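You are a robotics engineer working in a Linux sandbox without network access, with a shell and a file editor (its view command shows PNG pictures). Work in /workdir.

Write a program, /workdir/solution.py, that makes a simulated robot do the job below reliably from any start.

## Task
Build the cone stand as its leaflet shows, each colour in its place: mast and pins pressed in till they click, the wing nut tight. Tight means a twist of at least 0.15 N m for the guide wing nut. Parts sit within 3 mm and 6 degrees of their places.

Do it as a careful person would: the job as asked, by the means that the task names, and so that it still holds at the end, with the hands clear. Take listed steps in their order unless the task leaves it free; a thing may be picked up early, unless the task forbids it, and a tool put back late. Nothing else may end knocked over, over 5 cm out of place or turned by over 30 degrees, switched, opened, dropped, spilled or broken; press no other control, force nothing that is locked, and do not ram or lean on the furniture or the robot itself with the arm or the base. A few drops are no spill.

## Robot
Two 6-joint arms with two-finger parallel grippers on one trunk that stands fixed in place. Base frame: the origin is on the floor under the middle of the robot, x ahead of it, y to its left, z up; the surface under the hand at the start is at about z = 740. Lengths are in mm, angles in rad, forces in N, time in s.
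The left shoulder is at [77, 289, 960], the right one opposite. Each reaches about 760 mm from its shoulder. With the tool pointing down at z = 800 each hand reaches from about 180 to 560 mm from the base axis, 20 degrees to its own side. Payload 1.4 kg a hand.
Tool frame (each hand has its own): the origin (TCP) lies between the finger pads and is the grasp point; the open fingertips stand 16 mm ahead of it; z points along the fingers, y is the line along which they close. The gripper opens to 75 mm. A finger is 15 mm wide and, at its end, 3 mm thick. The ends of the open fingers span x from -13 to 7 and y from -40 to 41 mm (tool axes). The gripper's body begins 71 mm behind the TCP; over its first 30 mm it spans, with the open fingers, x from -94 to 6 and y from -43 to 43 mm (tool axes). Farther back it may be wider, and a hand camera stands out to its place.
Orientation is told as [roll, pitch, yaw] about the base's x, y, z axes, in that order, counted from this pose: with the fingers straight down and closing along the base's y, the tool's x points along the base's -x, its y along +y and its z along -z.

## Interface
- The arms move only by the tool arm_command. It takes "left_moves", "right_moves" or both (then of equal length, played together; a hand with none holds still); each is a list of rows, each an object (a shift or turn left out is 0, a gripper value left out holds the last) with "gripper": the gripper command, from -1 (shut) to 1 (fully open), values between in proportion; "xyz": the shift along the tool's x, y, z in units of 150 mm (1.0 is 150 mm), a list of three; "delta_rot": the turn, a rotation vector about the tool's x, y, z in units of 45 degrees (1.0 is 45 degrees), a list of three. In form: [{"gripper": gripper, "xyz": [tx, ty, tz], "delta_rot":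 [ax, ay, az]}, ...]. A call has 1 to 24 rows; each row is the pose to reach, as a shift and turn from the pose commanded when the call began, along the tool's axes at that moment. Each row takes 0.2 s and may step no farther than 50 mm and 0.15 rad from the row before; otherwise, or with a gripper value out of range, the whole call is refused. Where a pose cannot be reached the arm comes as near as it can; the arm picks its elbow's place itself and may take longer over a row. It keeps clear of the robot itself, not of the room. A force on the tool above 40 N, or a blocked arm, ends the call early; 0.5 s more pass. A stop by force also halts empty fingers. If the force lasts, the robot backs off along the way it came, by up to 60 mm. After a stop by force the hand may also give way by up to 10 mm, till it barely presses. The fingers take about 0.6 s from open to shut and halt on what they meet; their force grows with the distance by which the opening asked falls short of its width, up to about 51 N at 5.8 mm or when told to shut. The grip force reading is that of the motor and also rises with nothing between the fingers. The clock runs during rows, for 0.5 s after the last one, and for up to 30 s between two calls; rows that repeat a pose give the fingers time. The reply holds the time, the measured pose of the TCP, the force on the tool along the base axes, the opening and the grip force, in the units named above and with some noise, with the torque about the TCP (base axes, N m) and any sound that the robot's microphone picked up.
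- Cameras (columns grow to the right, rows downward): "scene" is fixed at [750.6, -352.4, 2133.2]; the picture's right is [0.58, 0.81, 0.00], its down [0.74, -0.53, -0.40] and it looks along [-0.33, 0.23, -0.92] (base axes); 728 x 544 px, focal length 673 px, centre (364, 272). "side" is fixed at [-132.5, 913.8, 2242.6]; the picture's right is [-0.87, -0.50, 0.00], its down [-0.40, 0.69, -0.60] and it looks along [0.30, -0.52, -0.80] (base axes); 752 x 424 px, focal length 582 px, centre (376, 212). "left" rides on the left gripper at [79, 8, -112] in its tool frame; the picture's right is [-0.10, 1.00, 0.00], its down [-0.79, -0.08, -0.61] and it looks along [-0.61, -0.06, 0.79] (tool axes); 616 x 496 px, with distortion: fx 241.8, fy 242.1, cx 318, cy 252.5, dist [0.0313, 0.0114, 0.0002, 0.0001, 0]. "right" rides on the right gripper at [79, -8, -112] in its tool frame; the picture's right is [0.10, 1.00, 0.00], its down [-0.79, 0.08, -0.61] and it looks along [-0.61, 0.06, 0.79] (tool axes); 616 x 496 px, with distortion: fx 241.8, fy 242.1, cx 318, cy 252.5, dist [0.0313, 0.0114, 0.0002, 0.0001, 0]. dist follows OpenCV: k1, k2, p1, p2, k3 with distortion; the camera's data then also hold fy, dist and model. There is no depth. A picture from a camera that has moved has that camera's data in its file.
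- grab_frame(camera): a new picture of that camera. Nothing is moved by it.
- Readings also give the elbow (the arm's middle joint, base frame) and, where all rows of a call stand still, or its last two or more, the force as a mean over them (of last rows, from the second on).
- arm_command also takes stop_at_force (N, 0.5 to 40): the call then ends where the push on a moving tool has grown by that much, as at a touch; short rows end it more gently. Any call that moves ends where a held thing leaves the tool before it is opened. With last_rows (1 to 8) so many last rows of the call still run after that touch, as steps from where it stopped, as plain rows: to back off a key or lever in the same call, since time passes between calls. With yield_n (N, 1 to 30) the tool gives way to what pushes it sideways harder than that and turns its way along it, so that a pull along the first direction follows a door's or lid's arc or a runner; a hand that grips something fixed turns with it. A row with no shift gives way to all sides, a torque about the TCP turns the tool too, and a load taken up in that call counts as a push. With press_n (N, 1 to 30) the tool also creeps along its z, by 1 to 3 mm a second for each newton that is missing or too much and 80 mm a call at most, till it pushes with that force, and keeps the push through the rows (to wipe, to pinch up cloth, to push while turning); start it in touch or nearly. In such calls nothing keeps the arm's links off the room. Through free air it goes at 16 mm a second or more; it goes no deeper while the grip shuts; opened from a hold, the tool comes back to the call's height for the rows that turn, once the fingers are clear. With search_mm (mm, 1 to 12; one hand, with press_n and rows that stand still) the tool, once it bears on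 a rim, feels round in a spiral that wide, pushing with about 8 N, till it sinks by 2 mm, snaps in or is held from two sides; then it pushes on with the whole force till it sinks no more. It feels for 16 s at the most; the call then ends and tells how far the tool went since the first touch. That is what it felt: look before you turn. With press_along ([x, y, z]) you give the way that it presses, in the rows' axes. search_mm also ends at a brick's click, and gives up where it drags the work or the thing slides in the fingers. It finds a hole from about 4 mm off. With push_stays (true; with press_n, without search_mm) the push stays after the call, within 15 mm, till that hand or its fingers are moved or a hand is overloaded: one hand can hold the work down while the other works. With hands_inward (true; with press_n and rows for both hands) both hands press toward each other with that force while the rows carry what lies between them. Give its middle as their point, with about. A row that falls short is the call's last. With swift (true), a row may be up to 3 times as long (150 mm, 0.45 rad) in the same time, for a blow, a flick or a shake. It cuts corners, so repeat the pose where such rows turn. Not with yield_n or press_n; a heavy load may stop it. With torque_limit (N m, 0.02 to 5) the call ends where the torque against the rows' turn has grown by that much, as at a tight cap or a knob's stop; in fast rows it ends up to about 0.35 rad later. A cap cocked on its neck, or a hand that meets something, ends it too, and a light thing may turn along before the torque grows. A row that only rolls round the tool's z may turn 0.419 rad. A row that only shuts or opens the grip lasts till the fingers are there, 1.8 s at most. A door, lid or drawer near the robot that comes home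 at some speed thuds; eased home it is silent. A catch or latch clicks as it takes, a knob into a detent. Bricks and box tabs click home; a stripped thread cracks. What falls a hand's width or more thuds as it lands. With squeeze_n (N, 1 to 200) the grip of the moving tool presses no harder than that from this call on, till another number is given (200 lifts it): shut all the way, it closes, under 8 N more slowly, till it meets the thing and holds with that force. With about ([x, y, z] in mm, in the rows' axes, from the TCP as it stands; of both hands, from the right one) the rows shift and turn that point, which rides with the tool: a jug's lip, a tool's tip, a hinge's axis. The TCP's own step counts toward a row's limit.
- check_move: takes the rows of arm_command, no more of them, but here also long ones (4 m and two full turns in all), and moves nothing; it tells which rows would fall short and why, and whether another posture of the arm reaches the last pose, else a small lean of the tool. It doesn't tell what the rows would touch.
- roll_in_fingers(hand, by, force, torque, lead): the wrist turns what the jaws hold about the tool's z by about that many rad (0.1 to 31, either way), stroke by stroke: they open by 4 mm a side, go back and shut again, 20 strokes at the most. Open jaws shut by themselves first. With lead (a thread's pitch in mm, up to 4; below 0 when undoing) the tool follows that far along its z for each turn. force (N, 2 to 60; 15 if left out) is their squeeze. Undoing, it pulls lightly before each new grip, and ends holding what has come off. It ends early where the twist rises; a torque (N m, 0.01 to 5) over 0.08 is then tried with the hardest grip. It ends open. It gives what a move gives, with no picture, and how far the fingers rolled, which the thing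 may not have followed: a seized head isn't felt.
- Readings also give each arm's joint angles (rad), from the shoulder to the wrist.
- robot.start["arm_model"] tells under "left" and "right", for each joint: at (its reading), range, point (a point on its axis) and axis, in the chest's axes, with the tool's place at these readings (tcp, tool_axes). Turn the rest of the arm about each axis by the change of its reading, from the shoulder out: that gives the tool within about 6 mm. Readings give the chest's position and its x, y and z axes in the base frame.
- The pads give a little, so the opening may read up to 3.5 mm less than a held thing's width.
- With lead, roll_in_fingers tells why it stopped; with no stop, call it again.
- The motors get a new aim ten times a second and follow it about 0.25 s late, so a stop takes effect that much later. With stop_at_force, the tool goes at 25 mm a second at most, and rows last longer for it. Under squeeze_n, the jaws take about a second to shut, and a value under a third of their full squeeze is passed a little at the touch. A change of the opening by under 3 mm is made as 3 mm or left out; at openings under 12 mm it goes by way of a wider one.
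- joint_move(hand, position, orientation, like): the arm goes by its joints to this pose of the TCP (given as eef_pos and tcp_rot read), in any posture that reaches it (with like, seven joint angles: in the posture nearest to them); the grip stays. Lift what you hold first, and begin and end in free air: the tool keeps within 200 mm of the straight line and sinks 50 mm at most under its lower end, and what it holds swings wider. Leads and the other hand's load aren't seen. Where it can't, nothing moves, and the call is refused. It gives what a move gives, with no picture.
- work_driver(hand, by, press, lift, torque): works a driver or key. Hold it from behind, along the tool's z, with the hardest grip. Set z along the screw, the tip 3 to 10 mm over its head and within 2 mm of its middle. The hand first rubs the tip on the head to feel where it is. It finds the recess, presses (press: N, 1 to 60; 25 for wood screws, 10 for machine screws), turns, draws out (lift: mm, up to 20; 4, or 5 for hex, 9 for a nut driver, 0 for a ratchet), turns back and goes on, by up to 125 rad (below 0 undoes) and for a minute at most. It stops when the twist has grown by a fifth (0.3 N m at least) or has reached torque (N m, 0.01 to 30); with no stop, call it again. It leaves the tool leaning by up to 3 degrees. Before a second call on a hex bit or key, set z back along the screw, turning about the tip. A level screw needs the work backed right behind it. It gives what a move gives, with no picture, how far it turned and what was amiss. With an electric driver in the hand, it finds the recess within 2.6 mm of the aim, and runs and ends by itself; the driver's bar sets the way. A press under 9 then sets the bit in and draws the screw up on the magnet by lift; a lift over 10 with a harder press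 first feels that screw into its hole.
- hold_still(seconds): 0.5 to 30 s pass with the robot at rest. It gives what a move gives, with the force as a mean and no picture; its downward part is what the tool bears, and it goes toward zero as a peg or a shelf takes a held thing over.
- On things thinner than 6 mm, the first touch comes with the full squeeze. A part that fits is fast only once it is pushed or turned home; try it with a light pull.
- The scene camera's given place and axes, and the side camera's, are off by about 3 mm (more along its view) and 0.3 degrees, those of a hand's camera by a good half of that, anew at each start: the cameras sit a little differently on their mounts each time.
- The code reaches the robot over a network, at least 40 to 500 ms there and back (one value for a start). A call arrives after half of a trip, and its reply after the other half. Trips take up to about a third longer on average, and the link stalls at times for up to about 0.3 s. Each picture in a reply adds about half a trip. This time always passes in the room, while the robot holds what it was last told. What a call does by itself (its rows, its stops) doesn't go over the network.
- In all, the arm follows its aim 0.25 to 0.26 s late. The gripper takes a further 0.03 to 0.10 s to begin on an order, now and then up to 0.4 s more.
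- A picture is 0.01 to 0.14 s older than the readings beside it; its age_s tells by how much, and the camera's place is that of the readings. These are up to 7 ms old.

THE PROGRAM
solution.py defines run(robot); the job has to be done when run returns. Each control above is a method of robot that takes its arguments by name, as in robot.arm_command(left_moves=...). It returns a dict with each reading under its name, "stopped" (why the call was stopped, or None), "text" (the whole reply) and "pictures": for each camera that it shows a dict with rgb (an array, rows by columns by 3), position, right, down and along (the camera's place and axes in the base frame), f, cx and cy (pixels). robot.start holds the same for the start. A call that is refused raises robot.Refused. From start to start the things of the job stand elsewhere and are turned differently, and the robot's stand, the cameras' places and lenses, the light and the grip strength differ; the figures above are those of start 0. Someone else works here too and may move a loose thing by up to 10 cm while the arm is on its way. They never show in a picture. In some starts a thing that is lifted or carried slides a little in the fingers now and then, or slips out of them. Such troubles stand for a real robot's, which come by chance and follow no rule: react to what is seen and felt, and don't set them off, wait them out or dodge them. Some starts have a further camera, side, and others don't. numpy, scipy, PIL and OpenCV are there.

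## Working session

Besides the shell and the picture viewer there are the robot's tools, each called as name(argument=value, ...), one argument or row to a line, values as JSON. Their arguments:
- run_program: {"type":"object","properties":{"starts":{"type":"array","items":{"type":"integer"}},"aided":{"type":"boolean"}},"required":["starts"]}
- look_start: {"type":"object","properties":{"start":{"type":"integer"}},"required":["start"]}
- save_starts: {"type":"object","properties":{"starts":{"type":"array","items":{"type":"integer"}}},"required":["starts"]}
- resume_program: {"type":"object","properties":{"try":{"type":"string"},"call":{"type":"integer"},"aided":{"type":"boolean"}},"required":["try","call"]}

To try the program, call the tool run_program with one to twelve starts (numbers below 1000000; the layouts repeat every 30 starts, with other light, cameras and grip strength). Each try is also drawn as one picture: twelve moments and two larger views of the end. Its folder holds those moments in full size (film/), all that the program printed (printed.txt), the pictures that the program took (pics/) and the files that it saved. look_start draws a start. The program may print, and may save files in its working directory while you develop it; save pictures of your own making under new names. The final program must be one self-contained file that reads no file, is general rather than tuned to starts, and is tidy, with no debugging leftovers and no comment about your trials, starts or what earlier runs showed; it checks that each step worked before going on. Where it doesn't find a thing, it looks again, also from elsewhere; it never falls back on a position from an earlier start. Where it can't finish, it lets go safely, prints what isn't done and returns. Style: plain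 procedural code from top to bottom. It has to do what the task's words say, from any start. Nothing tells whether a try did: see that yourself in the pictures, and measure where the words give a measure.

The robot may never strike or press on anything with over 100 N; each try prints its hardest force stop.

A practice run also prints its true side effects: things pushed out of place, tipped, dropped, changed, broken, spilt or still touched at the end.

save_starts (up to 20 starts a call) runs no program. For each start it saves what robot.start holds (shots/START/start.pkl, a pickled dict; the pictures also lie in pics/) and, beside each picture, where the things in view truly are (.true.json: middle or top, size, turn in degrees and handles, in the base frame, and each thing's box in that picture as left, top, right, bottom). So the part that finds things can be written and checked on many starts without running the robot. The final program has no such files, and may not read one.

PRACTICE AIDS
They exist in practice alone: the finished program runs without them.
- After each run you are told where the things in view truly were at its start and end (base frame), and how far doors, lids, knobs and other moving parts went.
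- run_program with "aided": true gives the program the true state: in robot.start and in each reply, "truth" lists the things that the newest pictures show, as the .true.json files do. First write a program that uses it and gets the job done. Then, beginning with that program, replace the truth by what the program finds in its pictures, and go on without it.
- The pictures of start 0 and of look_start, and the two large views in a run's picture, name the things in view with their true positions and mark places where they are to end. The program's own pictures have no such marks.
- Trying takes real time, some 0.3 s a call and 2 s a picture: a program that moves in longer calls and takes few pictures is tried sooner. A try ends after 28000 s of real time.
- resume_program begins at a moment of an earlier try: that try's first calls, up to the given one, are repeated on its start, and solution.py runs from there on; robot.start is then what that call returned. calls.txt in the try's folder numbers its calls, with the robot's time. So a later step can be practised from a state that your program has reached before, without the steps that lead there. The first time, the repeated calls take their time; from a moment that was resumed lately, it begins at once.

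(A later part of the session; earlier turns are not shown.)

```bash
cd /workdir; cat src/a_geometry.py src/b_shapes.py
```

```text
"""Builds the cone stand: mast, collar, pins, dishes, pads, holders, cones, guide, washer and wing nut.

Every part has a small model of its edges. Pictures are fitted to these models in one filter, which also learns
how far each arm truly lies from its readings. Lengths are in mm, angles in rad, poses are 4 x 4 matrices.
"""
import cv2
import numpy as np
from scipy.spatial.transform import Rotation

X, Y, Z = 0, 1, 2
DEG = np.pi / 180
TABLE = 740.0
SIDE = {'left': 1.0, 'right': -1.0}
OTHER = {'left': 'right', 'right': 'left'}
JOINT_LOW = np.array([-2.583, -1.535, 0.035, -1.535, 0.035, -2.059])
JOINT_HIGH = np.array([3.019, 2.059, 3.054, 1.535, 3.106, 2.059])


class Record:
    """A bundle of named values."""

    def __init__(self, **fields):
        self.__dict__.update(fields)


class Trouble(Exception):
    """A step did not work out."""


world = Record()


# ---------------------------------------------------------------- poses and arm kinematics

def unit(v):
    return v / np.maximum(np.linalg.norm(v, axis=-1, keepdims=True), 1e-9)


def shift(x=0.0, y=0.0, z=0.0):
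    x, y, z = np.broadcast_arrays(x, y, z)
    T = np.zeros(x.shape + (4, 4)) + np.eye(4)
    T[..., X, 3], T[..., Y, 3], T[..., Z, 3] = x, y, z
    return T


def turn(axis, angle):
    i, j = (axis + 1) % 3, (axis + 2) % 3
    T = np.zeros(np.shape(angle) + (4, 4)) + np.eye(4)
    T[..., i, i] = T[..., j, j] = np.cos(angle)
    T[..., j, i] = np.sin(angle)
    T[..., i, j] = -np.sin(angle)
    return T


def inverse(T):
    out = np.zeros(T.shape)
    out[..., :3, :3] = np.swapaxes(T[..., :3, :3], -1, -2)
    out[..., :3, 3] = -(out[..., :3, :3] @ T[..., :3, 3:])[..., 0]
    out[..., 3, 3] = 1
    return out


def apply(T, points):
    """Points (n x 3) moved by one pose or by each of many."""
    return points @ np.swapaxes(T[..., :3, :3], -1, -2) + T[..., None, :3, 3]


def step_pose(step):
    """The pose for a shift and a rotation vector."""
    T = shift(step[..., 0], step[..., 1], step[..., 2])
    T[..., :3, :3] = Rotation.from_rotvec(step[..., 3:]).as_matrix()
    return T


def pose_step(T):
    return np.concatenate([T[..., :3, 3], Rotation.from_matrix(T[..., :3, :3]).as_rotvec()], -1)


def blend(A, B, shares):
    """Poses on the straight way from A to B."""
    return A @ step_pose(np.multiply.outer(shares, pose_step(inverse(A) @ B)))


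def carry_over(T):
    """Turns a small step of a frame into the step of a frame that sits at T in it."""
    R = T[:3, :3].T
    return np.block([[R, R @ np.cross(T[:3, 3], np.eye(3))], [np.zeros((3, 3)), R]])


def tool_pose(place, yaw=0.0, pitch=0.0):
    """Fingers down, pitched forward and then turned about the vertical."""
    return shift(*place) @ turn(Z, yaw) @ turn(Y, np.pi - pitch)


def links(hand, q):
    """The frames of the six links and of the tool."""
    s = SIDE[hand]
    frames = [shift(60, 300 * s, 960) @ turn(Z, -s * q[..., 0])]
    for offset, axis, angle in (((20, 0, 0), Y, q[..., 1]), ((0, 0, 264), Y, q[..., 2]), ((-60, 0, 245), Y, q[..., 3]),
                                ((0, 0, 74), X, -s * q[..., 4]), ((0, 0, 0), Y, q[..., 5]),
                                ((44, -s * 166.3, 0), X, s * np.pi / 2)):
        T = turn(axis, angle)
        T[..., :3, 3] = offset
        frames.append(frames[-1] @ T)
    return frames


def solve_joints(hand, T):
    """Joint angles for tool poses, NaN where the arm is too short."""
    s = SIDE[hand]
    wrist = T[..., :3, 3] - 166.3 * T[..., :3, Z] - 44 * T[..., :3, X] - (60, 300 * s, 960)
    yaw = np.arctan2(wrist[..., Y], wrist[..., X])
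    R = turn(Z, -yaw) @ T
    bend = np.arccos(np.clip(-s * R[..., Y, Z], -1, 1))
    pitch = np.arctan2(R[..., X, Z], R[..., Z, Z])
    R = turn(X, s * bend) @ turn(Y, -pitch) @ R
    out = np.hypot(wrist[..., X], wrist[..., Y]) - 20 - 74 * np.sin(pitch)
    up = wrist[..., Z] - 74 * np.cos(pitch)
    forearm = np.hypot(60, 245)
    cosine = (out ** 2 + up ** 2 - 264 ** 2 - forearm ** 2) / (2 * 264 * forearm)
    fold = np.arccos(np.where(abs(cosine) <= 1, cosine, np.nan))
    shoulder = np.arctan2(out, up) - np.arctan2(forearm * np.sin(fold), 264 + forearm * cosine)
    elbow = fold + np.arctan2(60, 245)
    tilt = (pitch - shoulder - elbow + np.pi) % (2 * np.pi) - np.pi
    return np.stack([-s * yaw, shoulder, elbow, tilt, bend, np.arctan2(-R[..., Z, X], R[..., X, X])], -1)


def joint_room(q):
    """How far the joints stay from their limits and the arm from being stretched out."""
    room = np.minimum(np.minimum(q - JOINT_LOW, JOINT_HIGH - q).min(-1), 0.4 * (q[..., 2] - 0.35))
    return np.nan_to_num(room, nan=-1.0)


def joint_axes(hand, frames):
    axes = ((0, 0, -SIDE[hand]), (0, 1, 0), (0, 1, 0), (0, 1, 0), (-SIDE[hand], 0, 0), (0, 1, 0))
    return np.stack([T[..., :3, :3] @ axis for T, axis in zip(frames, axes)], -2)


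def jacobian(hand, q):
    """The tool's shift and turn, in base axes, per radian of each joint."""
    frames = links(hand, q)
    axes = joint_axes(hand, frames)
    levers = frames[6][:3, 3] - np.array([T[:3, 3] for T in frames[:6]])
    return np.vstack([np.cross(axes, levers).T, axes.T])


def weight_torques(hand, q):
    """The torque of the arm's own weight on each joint, in N m."""
    frames = links(hand, q)
    axes = joint_axes(hand, frames)
    torques = np.zeros(q.shape)
    for link, mass, centre in ((1, 1.4, (0, 0, 132)), (2, 1.0, (-55, 0, 120)), (3, 0.45, (0, 0, 60)), (4, 0.4, (0, 0, 0)),
                               (6, 0.65, (-42, 0, -85))):
        place = frames[link][..., :3, :3] @ centre + frames[link][..., :3, 3]
        for j in range(1, min(link + 1, 6)):
            lever = place - frames[j][..., :3, 3]
            torques[..., j] += 9.8e-3 * mass * (axes[..., j, Y] * lever[..., X] - axes[..., j, X] * lever[..., Y])
    return torques


# ---------------------------------------------------------------- shapes
# An edge sample is (point, step along the edge, normal of one face, normal of the other face).
# A solid is convex: rows of (outward normal, offset), with its corner points beside it.

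def line(a, b, normal, other_normal):
    count = int(np.clip(np.linalg.norm(b - a) / 1.5, 3, 50))
    points = a + np.outer((np.arange(count) + 0.5) / count, b - a)
    return np.hstack([points, np.tile(np.r_[(b - a) / count, normal, other_normal], (count, 1))])


def round_about(count):
    angles = np.arange(count) * 2 * np.pi / count
    return np.c_[np.cos(angles), np.sin(angles), 0 * angles]


def circle(radius, z, facing, outward, slope=0.0):
    out = round_about(int(np.clip(4 * radius, 16, 72)))
    along = np.cross((0, 0, 1), out) * 2 * np.pi * radius / len(out)
    return np.hstack([radius * out + (0, 0, z), along, 0 * out + (0, 0, facing), unit(outward * out + (0, 0, slope))])


def piece(edges=(), solids=(), cones=(), paint=()):
    """Paint is a list of (colour, points on the surface with their normals)."""
    return Record(edges=list(edges), solids=list(solids), cones=list(cones), paint=list(paint))


def prism(outline, y0, y1, colour, hidden=()):
    """An anticlockwise convex outline in (x, z), drawn out along y. Sides listed as hidden have no edges."""
    corners = np.insert(np.array(outline, float), 1, 0, axis=1)
    following = np.roll(corners, -1, 0)
    normals = unit(np.cross((0, 1, 0), following - corners))
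    near, far, across = np.array([0, y0, 0.0]), np.array([0, y1, 0.0]), np.array([0, 1.0, 0])
    edges, spots = [], []
    for i, (a, b) in enumerate(zip(corners, following)):
        if i in hidden:
            continue
        edges += [line(a + near, b + near, normals[i], -across), line(a + far, b + far, normals[i], across)]
        if (i - 1) % len(corners) not in hidden:
            edges.append(line(a + near, a + far, normals[i], normals[i - 1]))
        for u in shares(np.linalg.norm(b - a)):
            spots += [np.r_[a + u * (b - a) + near + v * (far - near), normals[i]] for v in shares(y1 - y0)]
        for u in shares(np.linalg.norm(b - a)):
            inner = 0.6 * (a + u * (b - a)) + 0.4 * corners.mean(0)
            spots += [np.r_[inner + near, -across], np.r_[inner + far, across]]
    planes = np.vstack([np.c_[normals, np.sum(normals * corners, 1)], [0, 1, 0, y1], [0, -1, 0, -y0]])
    return piece(edges, [(planes, np.vstack([corners + near, corners + far]))], paint=[(colour, np.array(spots))])


def shares(length):
    count = int(np.clip(np.sqrt(length / 3), 1, 8))
    return (np.arange(count) + 0.5) / count


def box(x, y, z, colour, hidden=()):
    """Its sides count 0 to 3: bottom, +x, top, -x."""
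    return prism([(x[0], z[0]), (x[1], z[0]), (x[1], z[1]), (x[0], z[1])], y[0], y[1], colour, hidden)


def cone(z0, r0, z1, r1, colour, bore=0.0, rims=(-1, 1)):
    slope = (r0 - r1) / (z1 - z0)
    out = round_about(12)
    normals = unit(out + (0, 0, slope))
    planes = np.vstack([np.c_[normals, np.sum(normals * (0.98 * r0 * out + (0, 0, z0)), 1)], [0, 0, 1, z1], [0, 0, -1, -z0]])
    ends = [(z, r, facing) for z, r, facing in ((z0, r0, -1), (z1, r1, 1)) if facing in rims]
    spots = [np.c_[(r0 + u * (r1 - r0)) * out + (0, 0, z0 + u * (z1 - z0)), normals] for u in shares(z1 - z0)]
    spots += [np.c_[(bore + u * (r - bore)) * out + (0, 0, z), 0 * out + (0, 0, facing)]
              for z, r, facing in ends if r - bore > 2 for u in shares(r - bore)]
    return piece([circle(r, z, facing, 1, slope) for z, r, facing in ends],
                 [(planes, np.vstack([r0 * out + (0, 0, z0), r1 * out + (0, 0, z1)]))], [(z0, r0, z1, r1)],
                 [(colour, np.vstack(spots))])


def round_hole(radius, z, facing=1):
    return piece([circle(radius, z, facing, 0, facing)])


def square_hole(half, z, facing=1):
    corners = np.array([(half, half, z), (-half, half, z), (-half, -half, z), (half, -half, z)])
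    return piece([line(corners[i - 1], corners[i], (0, 0, facing), (0, 0, facing)) for i in range(4)])


def moved(T, part):
    R = T[:3, :3].T
    edges = [np.hstack([apply(T, e[:, :3]), e[:, 3:6] @ R, e[:, 6:9] @ R, e[:, 9:] @ R]) for e in part.edges]
    solids = [(np.c_[p[:, :3] @ R, p[:, 3] + p[:, :3] @ R @ T[:3, 3]], apply(T, c)) for p, c in part.solids]
    return piece(edges, solids, paint=[(colour, np.c_[apply(T, s[:, :3]), s[:, 3:] @ R]) for colour, s in part.paint])


def bulk(part):
    """The part only as something that is in the way."""
    return piece(solids=part.solids)


def model(*parts, rests=(np.eye(4),), repeats=1, deck=None):
    """Rests are the ways it can lie; it looks the same so many times in a turn (0: always); things may lie on its deck."""
    solids = [solid for part in parts for solid in part.solids]
    corners = np.vstack([c for _, c in solids])
    paint = {}
    for colour, spots in (entry for part in parts for entry in part.paint):
        buried = np.any([(spots[:, :3] @ p[:, :3].T - p[:, 3] + spots[:, 3:] @ p[:, :3].T * 0.3).max(1) < 0 for p, _ in solids], 0)
        paint[colour] = np.vstack([paint.get(colour, np.zeros((0, 6))), spots[~buried]])
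    edges = np.vstack([np.zeros((0, 12))] + [e for part in parts for e in part.edges])
    cones = np.array([c for part in parts for c in part.cones]).reshape(-1, 4)
    skin = [corners, edges[::3, :3]]
    skin += [(r0 + u * (r1 - r0)) * round_about(8) + (0, 0, z0 + u * (z1 - z0))
             for z0, r0, z1, r1 in cones for u in np.arange(8, z1 - z0, 8) / (z1 - z0)]
    skin = np.vstack(skin)
    skin = skin[np.sort(np.unique(np.round(skin / 5), axis=0, return_index=True)[1])]
    middle = (corners.min(0) + corners.max(0)) / 2
    return Record(edges=edges, cones=cones, paint=paint, solids=solids, skin=skin, middle=middle,
                  planes=np.vstack([p for p, _ in solids]), firsts=np.cumsum([0] + [len(p) for p, _ in solids[:-1]]),
                  radius=np.linalg.norm(corners - middle, axis=1).max(), rests=rests, repeats=repeats, deck=deck)


PIN_PLACES = (95.0, 0.0, -95.0)
CONE_COLOURS = ('gold', 'blue', 'white')
SOCKET = (75.0, 0.0, 45.0)
MAST_LENGTH = 215.0
TENON_TOP = MAST_LENGTH + 11.7
STUD_TOP = TENON_TOP + 9.5
PIN_TOP = 86.0
UPRIGHT, UPSIDE_DOWN, LYING = np.eye(4), turn(X, np.pi), turn(X, np.pi / 2)
WING = [(5.5, 1.8), (17.4, 8.2), (17.3, 17.0), (14.0, 18.4), (10.0, 16.5), (5.5, 4.0)]
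FINGER_BACK = [(6, 3.3, 15.5), (6, 7.3, -11), (6, 21.0, -45)]
FINGER_EDGE = [(-3, 0.3, 15.5), (-22, 1.0, -4), (-45, 2.0, -28)]


def spool(colour):
    return model(cone(10, 31.3, 107, 21.6, colour, bore=16), cone(107, 15, 115, 14.7, 'cream', bore=13, rims=(1,)),
                 round_hole(12.3, 115), bulk(cone(0, 27, 10, 27, 'cream')), rests=(UPRIGHT, turn(X, 95.7 * DEG)), repeats=0)


def bands(colour, heights):
    """Spots of paint round the mast, which tell where it ends."""
    return piece(paint=[(colour, np.vstack([np.c_[5 * round_about(4) + (0, 0, z), round_about(4)] for z in heights]))])


def finger():
    edges = [line(np.array(a, float), np.array(b, float), (1, 0, 0), (0, 0, -1))
             for track in (FINGER_BACK, FINGER_EDGE, [FINGER_BACK[0], FINGER_EDGE[0]]) for a, b in zip(track, track[1:])]
    return model(piece(edges), bulk(box((0, 1), (2, 3), (0, 1), 'black')))


def table():
    """Counted from its near left corner, since its width varies."""
    corner, up = np.zeros(3), (0, 0, 1)
    spots = [(u, -9, 0, *up) for u in np.arange(20, 800, 40)] + [(9, -u, 0, *up) for u in np.arange(20, 800, 40)]
    return model(piece([line(corner, np.array(end), up, up) for end in ((830.0, 0, 0), (0, -830.0, 0))], paint=[('table', np.array(spots))]),
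                 bulk(box((0, 830), (-1300, 0), (-30, 0), 'table')))


MODELS = {
    'table': table(),
    'leaflet': model(prism([(0, 0), (3, -2), (161, 256), (158, 258)], -205, 205, 'paper'),
                     bulk(prism([(0, 0), (190, 0), (150, 240)], -205, 205, 'paper'))),
    'board': model(box((-150, 150), (-105, 105), (0, 8), 'wood'), box((120, 150), (-100, 100), (8, 22), 'wood', hidden=(0,)),
                   *[bulk(moved(shift(-30, y), cone(8, 8, 23, 8, 'wood'))) for y in (-72, 0, 72)],
                   bulk(moved(shift(-110), cone(8, 4, 22, 3, 'wood'))), deck=(150, 105, 8)),
    'rack': model(*[box((-57, 57), (y - 5, y + 5), (0, 12), 'wood') for y in (-75, 0, 75)],
                  *[box((37, 49), y, (0, 12), 'wood') for y in ((-70, -5), (5, 70))], deck=(57, 80, 12)),
    'base': model(box((-40, 40), (-145, 145), (0, 20), 'base'), box((40, 100), (-40, 40), (0, 10), 'base', hidden=(3,)),
                  box((63, 87), (-12, 12), (10, 45), 'base'), moved(shift(75), square_hole(5.2, 45)),
                  *[moved(shift(0, y), round_hole(3.1, 20)) for y in PIN_PLACES], deck=(40, 145, 20)),
    'mast': model(box((-4.95, 4.95), (-4.95, 4.95), (0, MAST_LENGTH), 'cream'),
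                  box((-3.4, 3.4), (-3.4, 3.4), (MAST_LENGTH, TENON_TOP), 'steel', hidden=(0,)),
                  cone(TENON_TOP, 2.4, STUD_TOP, 2.4, 'steel', rims=(1,)),
                  bands('cream', (2, 5, MAST_LENGTH - 5, MAST_LENGTH - 2)),
                  bands('not cream', (-5, -2, MAST_LENGTH + 2, MAST_LENGTH + 5)), rests=(LYING,), repeats=4),
    'collar': model(box((-13, 13), (-13, 13), (0, 14), 'black'), square_hole(5.5, 14), square_hole(5.5, 0, -1),
                    rests=(UPRIGHT, LYING), repeats=4),
    'pin': model(cone(0, 9, 8, 9, 'steel', bore=3), cone(8, 2.9, PIN_TOP - 1, 2.9, 'steel', rims=(1,)),
                 bulk(cone(-12, 2.9, 0, 2.9, 'steel')), rests=(turn(X, 94 * DEG),), repeats=0),
    'dish': model(round_hole(43, 9), cone(4, 8.7, 16, 8.7, 'cream', bore=3.2, rims=(1,)), round_hole(3.2, 16),
                  piece(paint=cone(0, 36, 4, 36, 'cream', bore=9).paint), bulk(cone(0, 36, 4, 39, 'cream')),
                  *[bulk(moved(turn(Z, a), box((37, 42), (-17, 17), (4, 9), 'cream'))) for a in np.arange(8) * np.pi / 4],
                  rests=(UPRIGHT, turn(X, 170 * DEG)), repeats=0),
    'pad': model(cone(0, 27.7, 6, 27.7, 'red', bore=9.85), round_hole(9.85, 6), round_hole(9.85, 0, -1), repeats=0),
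    'holder': model(cone(0, 22.2, 50, 16, 'green', bore=3.4), round_hole(3.4, 50), round_hole(3.4, 0, -1),
                    rests=(UPRIGHT, turn(X, 97 * DEG), UPSIDE_DOWN), repeats=0),
    'gold': spool('gold'), 'blue': spool('blue'), 'white': spool('white'),
    'guide': model(box((-82, -68), (-108, 108), (0, 8), 'cream'), box((-68, -10), (-6, 6), (0, 8), 'cream', hidden=(1, 3)),
                   box((-10, 10), (-10, 10), (0, 12), 'cream'), square_hole(3.65, 12), square_hole(3.65, 0, -1),
                   *[moved(shift(-75, y), round_hole(4.7, 8)) for y in PIN_PLACES]),
    'washer': model(cone(0, 9, 2, 9, 'brass', bore=3, rims=(1,)), round_hole(3, 2), repeats=0),
    'nut': model(cone(0, 7.1, 8.2, 7.1, 'chrome', bore=3.1), round_hole(3.1, 0, -1), round_hole(3.1, 8.2),
                 *[moved(turn(Z, a), prism(WING, -2.25, 2.25, 'chrome', hidden=(5,))) for a in (0, np.pi)],
                 rests=(UPRIGHT, LYING, UPSIDE_DOWN), repeats=2),
    'finger': finger(),
    'trunk': model(bulk(box((-80, 160), (-427, 427), (795, 856), 'black')), bulk(box((-90, -5), (-42, 42), (850, 1900), 'black'))),
    'neighbours': model(bulk(box((20, 900), (12, 400), (0, 295), 'paper'))),
}


# ---------------------------------------------------------------- the arms as balls (x, y, z, radius)

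def row_of_balls(a, b, radius, count):
    return np.c_[np.linspace(a, b, count), np.full(count, radius)]


def finger_balls():
    rows = []
    for z, radius in ((14.3, 1.7), (10, 2), (5, 2.4), (-1, 2.8), (-8, 3.3), (-16, 4.3), (-26, 6), (-38, 8), (-52, 10)):
        far = np.interp(z, (-48, -40, -28, 16), (-90, -60, -45, -3)) + radius
        y = np.interp(z, (-48, -11, 16), (22.5, 7.4, 3.4)) - radius
        rows.append(row_of_balls((6 - radius, y, z), (far, y, z), radius, int(np.ceil((6 - far) / (2.4 * radius)))))
    return np.vstack(rows)


FINGER_BALLS = finger_balls()
HAND_BALLS = np.vstack([row_of_balls((-82, y, -75), (-6, y, -75), 14, 5) for y in (-30, -10, 10, 30)]
                       + [row_of_balls((-44, 0, -105), (-44, 0, -185), 34, 4), [(-84, 0, -98, 22)],
                          row_of_balls((-5, -4, -122), (62, -7, -122), 8, 7), row_of_balls((82, -18, -122), (82, 2, -122), 17, 3)])
LINK_BALLS = {1: row_of_balls((0, 0, 60), (0, 0, 264), 44, 5),
              2: np.vstack([[(-30, 0, 10, 52)], row_of_balls((-60, 0, 50), (-60, 0, 200), 44, 4), [(-60, 0, 245, 52)]]),
              3: np.array([(-35, 0, 35, 42), (-55, 0, 74, 38), (-82, 0, 74, 38)], float)}


def hand_balls(hand, opening):
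    """The fingers, then the rest of the hand, in the tool's frame."""
    one = FINGER_BALLS + (0, opening / 2, 0, 0)
    return np.vstack([one, one * (1, -1, 1, 1), HAND_BALLS * (1, -SIDE[hand], 1, 1)])


def arm_balls(frames):
    """Centres and radii of the balls that stand for the links."""
    return (np.concatenate([apply(frames[link], balls[:, :3]) for link, balls in LINK_BALLS.items()], -2),
            np.concatenate([balls[:, 3] for balls in LINK_BALLS.values()]))
```

```bash
cd /workdir; sed -n 1,380p src/c_vision.py
```

```text
# ---------------------------------------------------------------- the filter: arms, cameras and things

ARM_GUESS = np.array([[0, 0, 0, 0, 0, 0], [0, 0.15, 0.2, 0.3, 0.3, 0], [0.15, 0.07, 0.05, 0.03, 0.08, 0.04], [0] * 6]) * DEG
ARM_DOUBT = np.array([[1, 1.5, 1.5, 2, 2, 2], [0.001, 0.15, 0.2, 0.3, 0.3, 0.3], [0.06] * 6, [0.04, 0.04, 0.05, 0.06, 0.06, 0.08]]) * DEG
PLAY = ARM_GUESS[2]


def doubt(along, about):
    """Six standard deviations from mm and degrees."""
    return np.r_[np.broadcast_to(along, 3), np.broadcast_to(about, 3) * DEG]


def reserve(sigmas):
    count = len(world.cov)
    world.cov = np.pad(world.cov, (0, len(sigmas)))
    world.cov[count:, count:] = np.diag(np.square(sigmas))
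    return slice(count, count + len(sigmas))


def add_frame(local, sigmas, parent=None, **fields):
    frame = Record(local=local, parent=parent, slot=reserve(sigmas), **fields)
    world.frames.append(frame)
    return frame


def add_thing(kind, local=None, sigmas=np.zeros(6), parent=None):
    """Something with a shape. It has no pose till it is found."""
    thing = add_frame(local, sigmas, parent, kind=kind, model=MODELS[kind], built=False)
    world.things.append(thing)
    return thing


def known(*kinds):
    return [thing for thing in world.things if thing.local is not None and (thing.kind in kinds or not kinds)]


def put(thing, local, sigmas, parent=None):
    """Forgets what was known of the thing's pose and starts anew."""
    thing.local, thing.parent = local, parent
    world.cov[thing.slot], world.cov[:, thing.slot] = 0, 0
    loosen(thing, sigmas)


def loosen(thing, sigmas, about=np.eye(4)):
    """Adds doubt to the thing's pose, in the axes of a frame that sits at about in it."""
    spread = carry_over(inverse(about)) * sigmas
    world.cov[thing.slot, thing.slot] += spread @ spread.T


def error_terms(arm, q):
    """What each row of an arm's errors is multiplied by: offset, sag, play, the rest."""
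    return np.stack([1 + 0 * q, weight_torques(arm.hand, q), -arm.slack + 0 * q, 1 + 0 * q], -2)


def true_joints(arm, q):
    return q + np.sum(error_terms(arm, q) * arm.errors, -2)


def tool_at(arm, q):
    """Where the tool truly is when the joints read q."""
    return links(arm.hand, true_joints(arm, q))[6] @ arm.tool.local


def joints_for(arm, T):
    """The joint readings at which the tool truly is at T."""
    wanted = solve_joints(arm.hand, T @ inverse(arm.tool.local))
    q = 2 * wanted - true_joints(arm, wanted)
    return q + wanted - true_joints(arm, q)


def pose(frame):
    if frame is None:
        return np.eye(4)
    if frame in world.arms.values():
        return links(frame.hand, true_joints(frame, frame.q))[6]
    return pose(frame.parent) @ frame.local


def sway(frame):
    """How the frame moves, in its own axes, with each unknown of the filter."""
    if frame is None:
        return np.zeros((6, len(world.cov)))
    if frame in world.arms.values():
        out = sway(None)
        J = np.kron(np.eye(2), pose(frame)[:3, :3].T) @ jacobian(frame.hand, true_joints(frame, frame.q))
        out[:, frame.slot] = np.hstack([J * term for term in error_terms(frame, frame.q)])
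        return out
    out = carry_over(frame.local) @ sway(frame.parent)
    out[:, frame.slot] += np.eye(6)
    return out


def correct(change):
    for arm in world.arms.values():
        arm.errors = arm.errors + change[arm.slot].reshape(4, 6)
    for frame in world.frames:
        if frame.local is not None:
            frame.local = frame.local @ step_pose(change[frame.slot])


def tie(thing, rows):
    """Makes the error of the thing's pose the one that these rows give."""
    world.cov[thing.slot] = rows @ world.cov
    world.cov[:, thing.slot] = world.cov @ rows.T


def attach(thing, parent):
    """From now on the thing moves with that parent."""
    local = inverse(pose(parent)) @ pose(thing)
    tie(thing, sway(thing) - carry_over(local) @ sway(parent))
    thing.local, thing.parent = local, parent


def put_seen(thing, T, sigmas, camera):
    """Like put, for a thing that this camera saw lying on the table: it shares the camera's error."""
    ray = T[:3, 3] - pose(camera)[:3, 3]
    level = np.diag([1.0, 1, 1, 0, 0, 1])
    level[:3, Z] -= ray / ray[Z]
    to_base = np.kron(np.eye(2), T[:3, :3])
    thing.local, thing.parent = T, None
    tie(thing, to_base.T @ level @ to_base @ carry_over(inverse(pose(camera)) @ T) @ sway(camera))
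    loosen(thing, sigmas)


def note_joints(arm, q):
    """Takes in a reading of the joints. What is known of the arm's lesser errors fades as it moves."""
    moved_by = q - arm.q
    arm.slack = np.clip(arm.slack + moved_by / PLAY, -1, 1)
    kept = np.exp(-np.linalg.norm(moved_by) / 0.6 - np.minimum(abs(moved_by) / (0.5 * DEG), 1) * 0.1)
    rest = slice(arm.slot.stop - 6, arm.slot.stop)
    arm.errors[3] *= kept
    world.cov[rest] *= kept[:, None]
    world.cov[:, rest] *= kept
    world.cov[rest, rest] += np.diag((1 - kept ** 2) * ARM_DOUBT[3] ** 2)
    arm.q, arm.lead = q, arm.lead - moved_by


def note(reply):
    """Takes in the readings of a reply."""
    for hand, arm in world.arms.items():
        T = shift(*reply[hand + '_eef_pos'])
        T[:3, :3] = Rotation.from_euler('xyz', reply[hand + '_tcp_rot']).as_matrix() @ turn(Y, np.pi)[:3, :3]
        q = solve_joints(hand, T)
        note_joints(arm, np.delete(reply[hand + '_joint angles'], 2) if np.isnan(q).any() else q)
        arm.opening = float(reply[hand + '_width'])
        arm.force = np.array(reply[hand + '_ft_force'], float)
        arm.moment = np.array(reply[hand + '_moment'], float)
        for side, tip in zip((1, -1), arm.fingers):
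            tip.local = shift(y=side * arm.opening / 2) @ np.diag([1.0, side, 1, 1])
    return reply


def given_pose(data):
    u, _, v = np.linalg.svd(np.array([data['right'], data['down'], data['along']]).T)
    T = shift(*data['position'])
    T[:3, :3] = u @ v
    return T


def set_up(robot):
    world.__dict__.update(robot=robot, cov=np.zeros((0, 0)), frames=[], things=[], arms={}, cameras={},
                          random=np.random.default_rng(0))
    for hand in SIDE:
        arm = Record(hand=hand, q=np.delete(robot.start[hand + '_joint angles'], 2), slack=np.zeros(6),
                     lead=np.zeros(6), errors=ARM_GUESS.copy(), slot=reserve(ARM_DOUBT.ravel()), load=None)
        arm.tool = add_frame(np.eye(4), doubt(2.5, 1.5), arm)
        arm.fingers = [Record(model=MODELS['finger'], kind='finger') for _ in range(2)]
        world.arms[hand] = arm
    note(robot.start)
    for name, data in robot.start['pictures'].items():
        if name in SIDE:
            arm = world.arms[name]
            mount = inverse(links(name, arm.q)[6]) @ given_pose(data)
            world.cameras[name] = add_frame(mount, doubt(1.2, 0.15), arm.tool, gain=None, mount=mount)
        else:
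            world.cameras[name] = add_frame(given_pose(data), doubt(3.0, 0.25), gain=None)
    add_thing('trunk', np.eye(4))


# ---------------------------------------------------------------- pictures

TABLE_RGB = np.array([92.0, 108.0, 133.0])
COLOURS = {  # mean and spread of log(red / green), log(blue / green) and log brightness
    'table': ((-0.15, 0.2, 4.68), (0.03, 0.04, 0.35)),
    'base': ((-0.065, -0.02, 4.8), (0.03, 0.04, 0.45)),
    'wood': ((0.16, -0.28, 4.7), (0.045, 0.08, 0.4)),
    'cream': ((-0.01, -0.08, 5.2), (0.03, 0.045, 0.35)),
    'paper': ((-0.02, 0.02, 5.1), (0.03, 0.04, 0.4)),
    'red': ((1.0, 0.09, 4.33), (0.25, 0.12, 0.5)),
    'green': ((-0.6, -0.32, 4.5), (0.17, 0.1, 0.5)),
    'gold': ((0.25, -0.72, 4.45), (0.08, 0.2, 0.5)),
    'blue': ((-0.27, 0.53, 4.15), (0.1, 0.11, 0.5)),
    'white': ((-0.04, 0.03, 4.9), (0.03, 0.035, 0.45)),
    'black': ((-0.04, 0.08, 3.8), (0.06, 0.09, 0.3)),
    'brass': ((0.22, -0.7, 4.3), (0.08, 0.18, 0.7)),
}


def project(picture, points):
    """Pixels of points given in the camera's frame."""
    lens = picture.lens
    flat = points[..., :2] / np.maximum(points[..., 2:], 1)
    square = np.minimum(np.sum(flat * flat, -1, keepdims=True), 4)
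    return flat * (1 + lens.k[0] * square + lens.k[1] * square ** 2) * lens.f + lens.centre


def read_at(image, pixels):
    columns = np.clip(pixels[..., 0] + 0.5, 0, image.shape[1] - 1).astype(int)
    return image[np.clip(pixels[..., 1] + 0.5, 0, image.shape[0] - 1).astype(int), columns]


def in_sight(picture, points, pixels):
    """Inside the picture and not behind the robot."""
    return (points[..., Z] > 25) & (points[..., Z] < read_at(picture.depth, pixels))


def hidden_by(thing, eyes, points, shrink):
    """Which lines of sight pass through the thing."""
    T = inverse(pose(thing))
    eyes, rays = apply(T, eyes + 0 * points), (points - eyes) @ T[:3, :3].T
    shape = thing.model
    nearest = np.clip(np.sum(rays * (shape.middle - eyes), 1) / np.sum(rays * rays, 1), 0, 1)
    close = np.linalg.norm(eyes + rays * nearest[:, None] - shape.middle, axis=1) < shape.radius
    toward = rays[close] @ shape.planes[:, :3].T
    meets = (shape.planes[:, 3] - shrink - eyes[close] @ shape.planes[:, :3].T) / np.where(abs(toward) < 1e-9, 1e-9, toward)
    enters = np.maximum.reduceat(np.where(toward < 0, meets, 0), shape.firsts, 1)
    leaves = np.minimum.reduceat(np.where(toward > -1e-9, meets, 1), shape.firsts, 1)
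    close[close] = (np.maximum(enters, 0) < np.minimum(leaves, 1)).any(1)
    return close


def robot_balls(arm):
    frames = links(arm.hand, true_joints(arm, arm.q))
    balls = hand_balls(arm.hand, arm.opening)
    centres, radii = arm_balls(frames)
    return np.vstack([apply(pose(arm.tool), balls[:, :3]), centres]), np.r_[balls[:, 3], radii]


def robot_depth(picture):
    """For each pixel, the depth from which on the robot hides things. The border counts as hidden."""
    depth = np.full(picture.rgb.shape[:2], np.inf, np.float32)
    centres, radii = (np.concatenate(part) for part in zip(*map(robot_balls, world.arms.values())))
    centres = apply(inverse(picture.pose), centres)
    for i in np.argsort(-centres[:, Z]):
        x, y, z = centres[i]
        if z > radii[i] + 12 and np.hypot(x, y) < 1.7 * z + radii[i]:
            size = (radii[i] + 1.0) * picture.lens.f[0] * np.linalg.norm(centres[i]) / z ** 2 + 1
            cv2.circle(depth, [int(v) for v in project(picture, centres[i]).round()], int(size + 0.5), z - radii[i], -1)
    depth[:4], depth[-4:], depth[:, :4], depth[:, -4:] = 0, 0, 0, 0
    return depth


def tints(rgb):
    logs = np.log(rgb + 8)
    return np.stack([logs[..., 0] - logs[..., 1], logs[..., 2] - logs[..., 1], logs.mean(-1)], -1)


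def balance(picture):
    """Gains that give the table top, the commonest colour on the table's plane, its usual look."""
    camera = picture.camera
    tables = known('table')
    x, y = np.meshgrid(np.linspace(-1, 1, 36), np.linspace(-1, 1, 36))
    grid = np.c_[x.ravel(), y.ravel(), 0 * x.ravel()]
    spots = apply(pose(tables[0]), grid * (400, 410, 0) + (415, -425, 0)) if tables else grid * (320, 380, 0) + (540, -30, TABLE)
    seen = apply(inverse(picture.pose), spots)
    pixels = project(picture, seen)
    free = in_sight(picture, seen, pixels)
    for thing in known():
        free[free] = ~hidden_by(thing, picture.pose[:3, 3], spots[free] + (0, 0, 1), -6 * (thing.kind != 'table'))
    if free.sum() < 30:
        return camera.gain if camera.gain is not None else np.ones(3)
    colours = read_at(cv2.blur(picture.rgb, (3, 3)), pixels[free])
    scaled = tints(colours) / (0.035, 0.045, 0.35)
    alike = np.linalg.norm(scaled[:, None] - scaled, axis=2) < 1
    camera.gain = TABLE_RGB / np.maximum(np.median(colours[alike[alike.sum(1).argmax()]], 0), 5)
    return camera.gain


def develop(name, data):
    lens = Record(f=np.array([data['f'], data.get('fy', data['f'])]), centre=np.array([data['cx'], data['cy']]),
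                  k=data.get('dist', (0, 0)))
    camera = world.cameras[name]
    if name in SIDE:
        q = solve_joints(name, given_pose(data) @ inverse(camera.mount))
        if abs(q - world.arms[name].q).max() > 0.05 * DEG:
            note_joints(world.arms[name], q)
    picture = Record(name=name, camera=camera, lens=lens, pose=pose(camera), rgb=data['rgb'].astype(np.float32), maps={})
    picture.depth = robot_depth(picture)
    picture.rgb *= balance(picture).astype(np.float32)
    picture.tints = tints(cv2.GaussianBlur(picture.rgb, (0, 0), 0.6))
    return picture


def photograph(*names):
    return [develop(name, world.robot.grab_frame(camera=name)['pictures'][name]) for name in names]


def oddness(picture, small):
    """Bare metal has no colour of its own: it is what stands out from the floor round it. Small leaves out all that is long."""
    half = int(np.clip(30 * picture.lens.f[0] / (picture.pose[Z, 3] - TABLE), 5, 45))
    floor = tints(cv2.medianBlur(np.clip(picture.rgb, 0, 255).astype(np.uint8), 2 * half + 1).astype(np.float32))
    contrast = np.sum(np.square((picture.tints - floor) / np.float32((0.07, 0.09, 0.25))), -1)
    coloured = np.max([likeness(picture, 'red'), likeness(picture, 'green'), 0.6 * likeness(picture, 'wood'),
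                       0.4 * likeness(picture, 'table')], 0)
    odd = contrast ** 2 / (1 + contrast ** 2) * (1 - coloured)
    if not small:
        return odd
    wide, long = cv2.dilate(odd, np.ones((3, 3))), 0
    for x, y, _ in round_about(32)[:16] * 1.2 * half:
        stroke = cv2.line(np.zeros((4 * half + 1, 4 * half + 1), np.uint8), (round(2 * half - x), round(2 * half - y)),
                          (round(2 * half + x), round(2 * half + y)), 1)
        long = np.maximum(long, cv2.morphologyEx(wide, cv2.MORPH_OPEN, stroke))
    return np.maximum(odd - long, 0)


def likeness(picture, colour, blur=0):
    """For each pixel, from 0 to 1, how well it has that colour."""
    if (colour, blur) not in picture.maps:
        if blur:
            alike = cv2.GaussianBlur(likeness(picture, colour), (0, 0), blur)
        elif colour.startswith('not '):
            alike = 1 - likeness(picture, colour[4:])
        elif colour in ('steel', 'chrome'):
            alike = oddness(picture, colour == 'chrome')
        else:
            mean, spread = np.array(COLOURS[colour], np.float32)
            alike = 1 / (1 + (np.sum(np.square((picture.tints - mean) / spread), -1) / 6) ** 3)
        picture.maps[colour, blur] = alike
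    return picture.maps[colour, blur]


def grain(picture, blur=0):
    """Edges as vectors of twice their angle, of length 1 on a clear edge."""
    if blur not in picture.maps:
        if blur:
            picture.maps[blur] = cv2.GaussianBlur(grain(picture), (0, 0), blur) * np.float32(np.hypot(1, 0.9 * blur))
        else:
            gx, gy = (cv2.Scharr(picture.rgb, -1, dx, 1 - dx) / 32 for dx in (1, 0))
            peak = cv2.dilate(np.sum(gx * gx + gy * gy, -1), np.ones((3, 3))) + 60
            picture.maps[blur] = np.dstack([np.sum(gx * gx - gy * gy, -1), np.sum(2 * gx * gy, -1)]) / peak[..., None]
    return picture.maps[blur]


def outline(shape, eye, stride=1):
    """Edge samples (point, step) for one or many places of the eye, and which of them face it."""
    edges = shape.edges[::stride]
    sight = unit(eye[..., None, :] - edges[:, :3])
    samples = [np.broadcast_to(edges[:, :6] * (1, 1, 1, stride, stride, stride), eye.shape[:-1] + (len(edges), 6))]
    facing = [np.maximum(np.sum(sight * edges[:, 6:9], -1), np.sum(sight * edges[:, 9:], -1)) > 0.12]
    for z0, r0, z1, r1 in shape.cones:
        count = int(np.clip((z1 - z0) / 1.5 / stride, 2, 40))
        u = (np.arange(count) + 0.5) / count
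        cosine = (r0 + (r1 - r0) * (eye[..., Z] - z0) / (z1 - z0)) / np.maximum(np.hypot(eye[..., X], eye[..., Y]), 1e-6)
        for side in (1, -1):
            angle = np.arctan2(eye[..., Y], eye[..., X]) + side * np.arccos(np.clip(cosine, -1, 1))
            out = np.stack([np.cos(angle), np.sin(angle), 0 * angle], -1)[..., None, :]
            foot, rise = r0 * out + (0, 0, z0), (r1 - r0) * out + (0, 0, z1 - z0)
            samples.append(np.concatenate([foot + u[:, None] * rise, rise / count + 0 * u[:, None]], -1))
            facing.append(np.repeat((abs(cosine) < 0.98)[..., None], count, -1))
    return np.concatenate(samples, -2), np.concatenate(facing, -1)


def colour_match(picture, shape, poses, blur=0, most=60):
    """For each pose, from -1 to 1, whether the shape's faces have their colours."""
    views = inverse(picture.pose) @ poses
    eyes = inverse(views)[:, None, :3, 3]
    total, weight = 0, 1e-6
    for colour, spots in shape.paint.items():
        spots = spots[::1 + len(spots) // most]
        facing = np.clip(np.sum(unit(eyes - spots[:, :3]) * spots[:, 3:], -1), 0, 0.6)
        points = apply(views, spots[:, :3])
        pixels = project(picture, points)
        counts = facing * in_sight(picture, points, pixels) * ~read_at(picture.taken, pixels)
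        total = total + np.sum(counts * (2 * read_at(likeness(picture, colour, blur), pixels) - 1), 1)
        weight = weight + facing.sum(1)
    return total / weight
```

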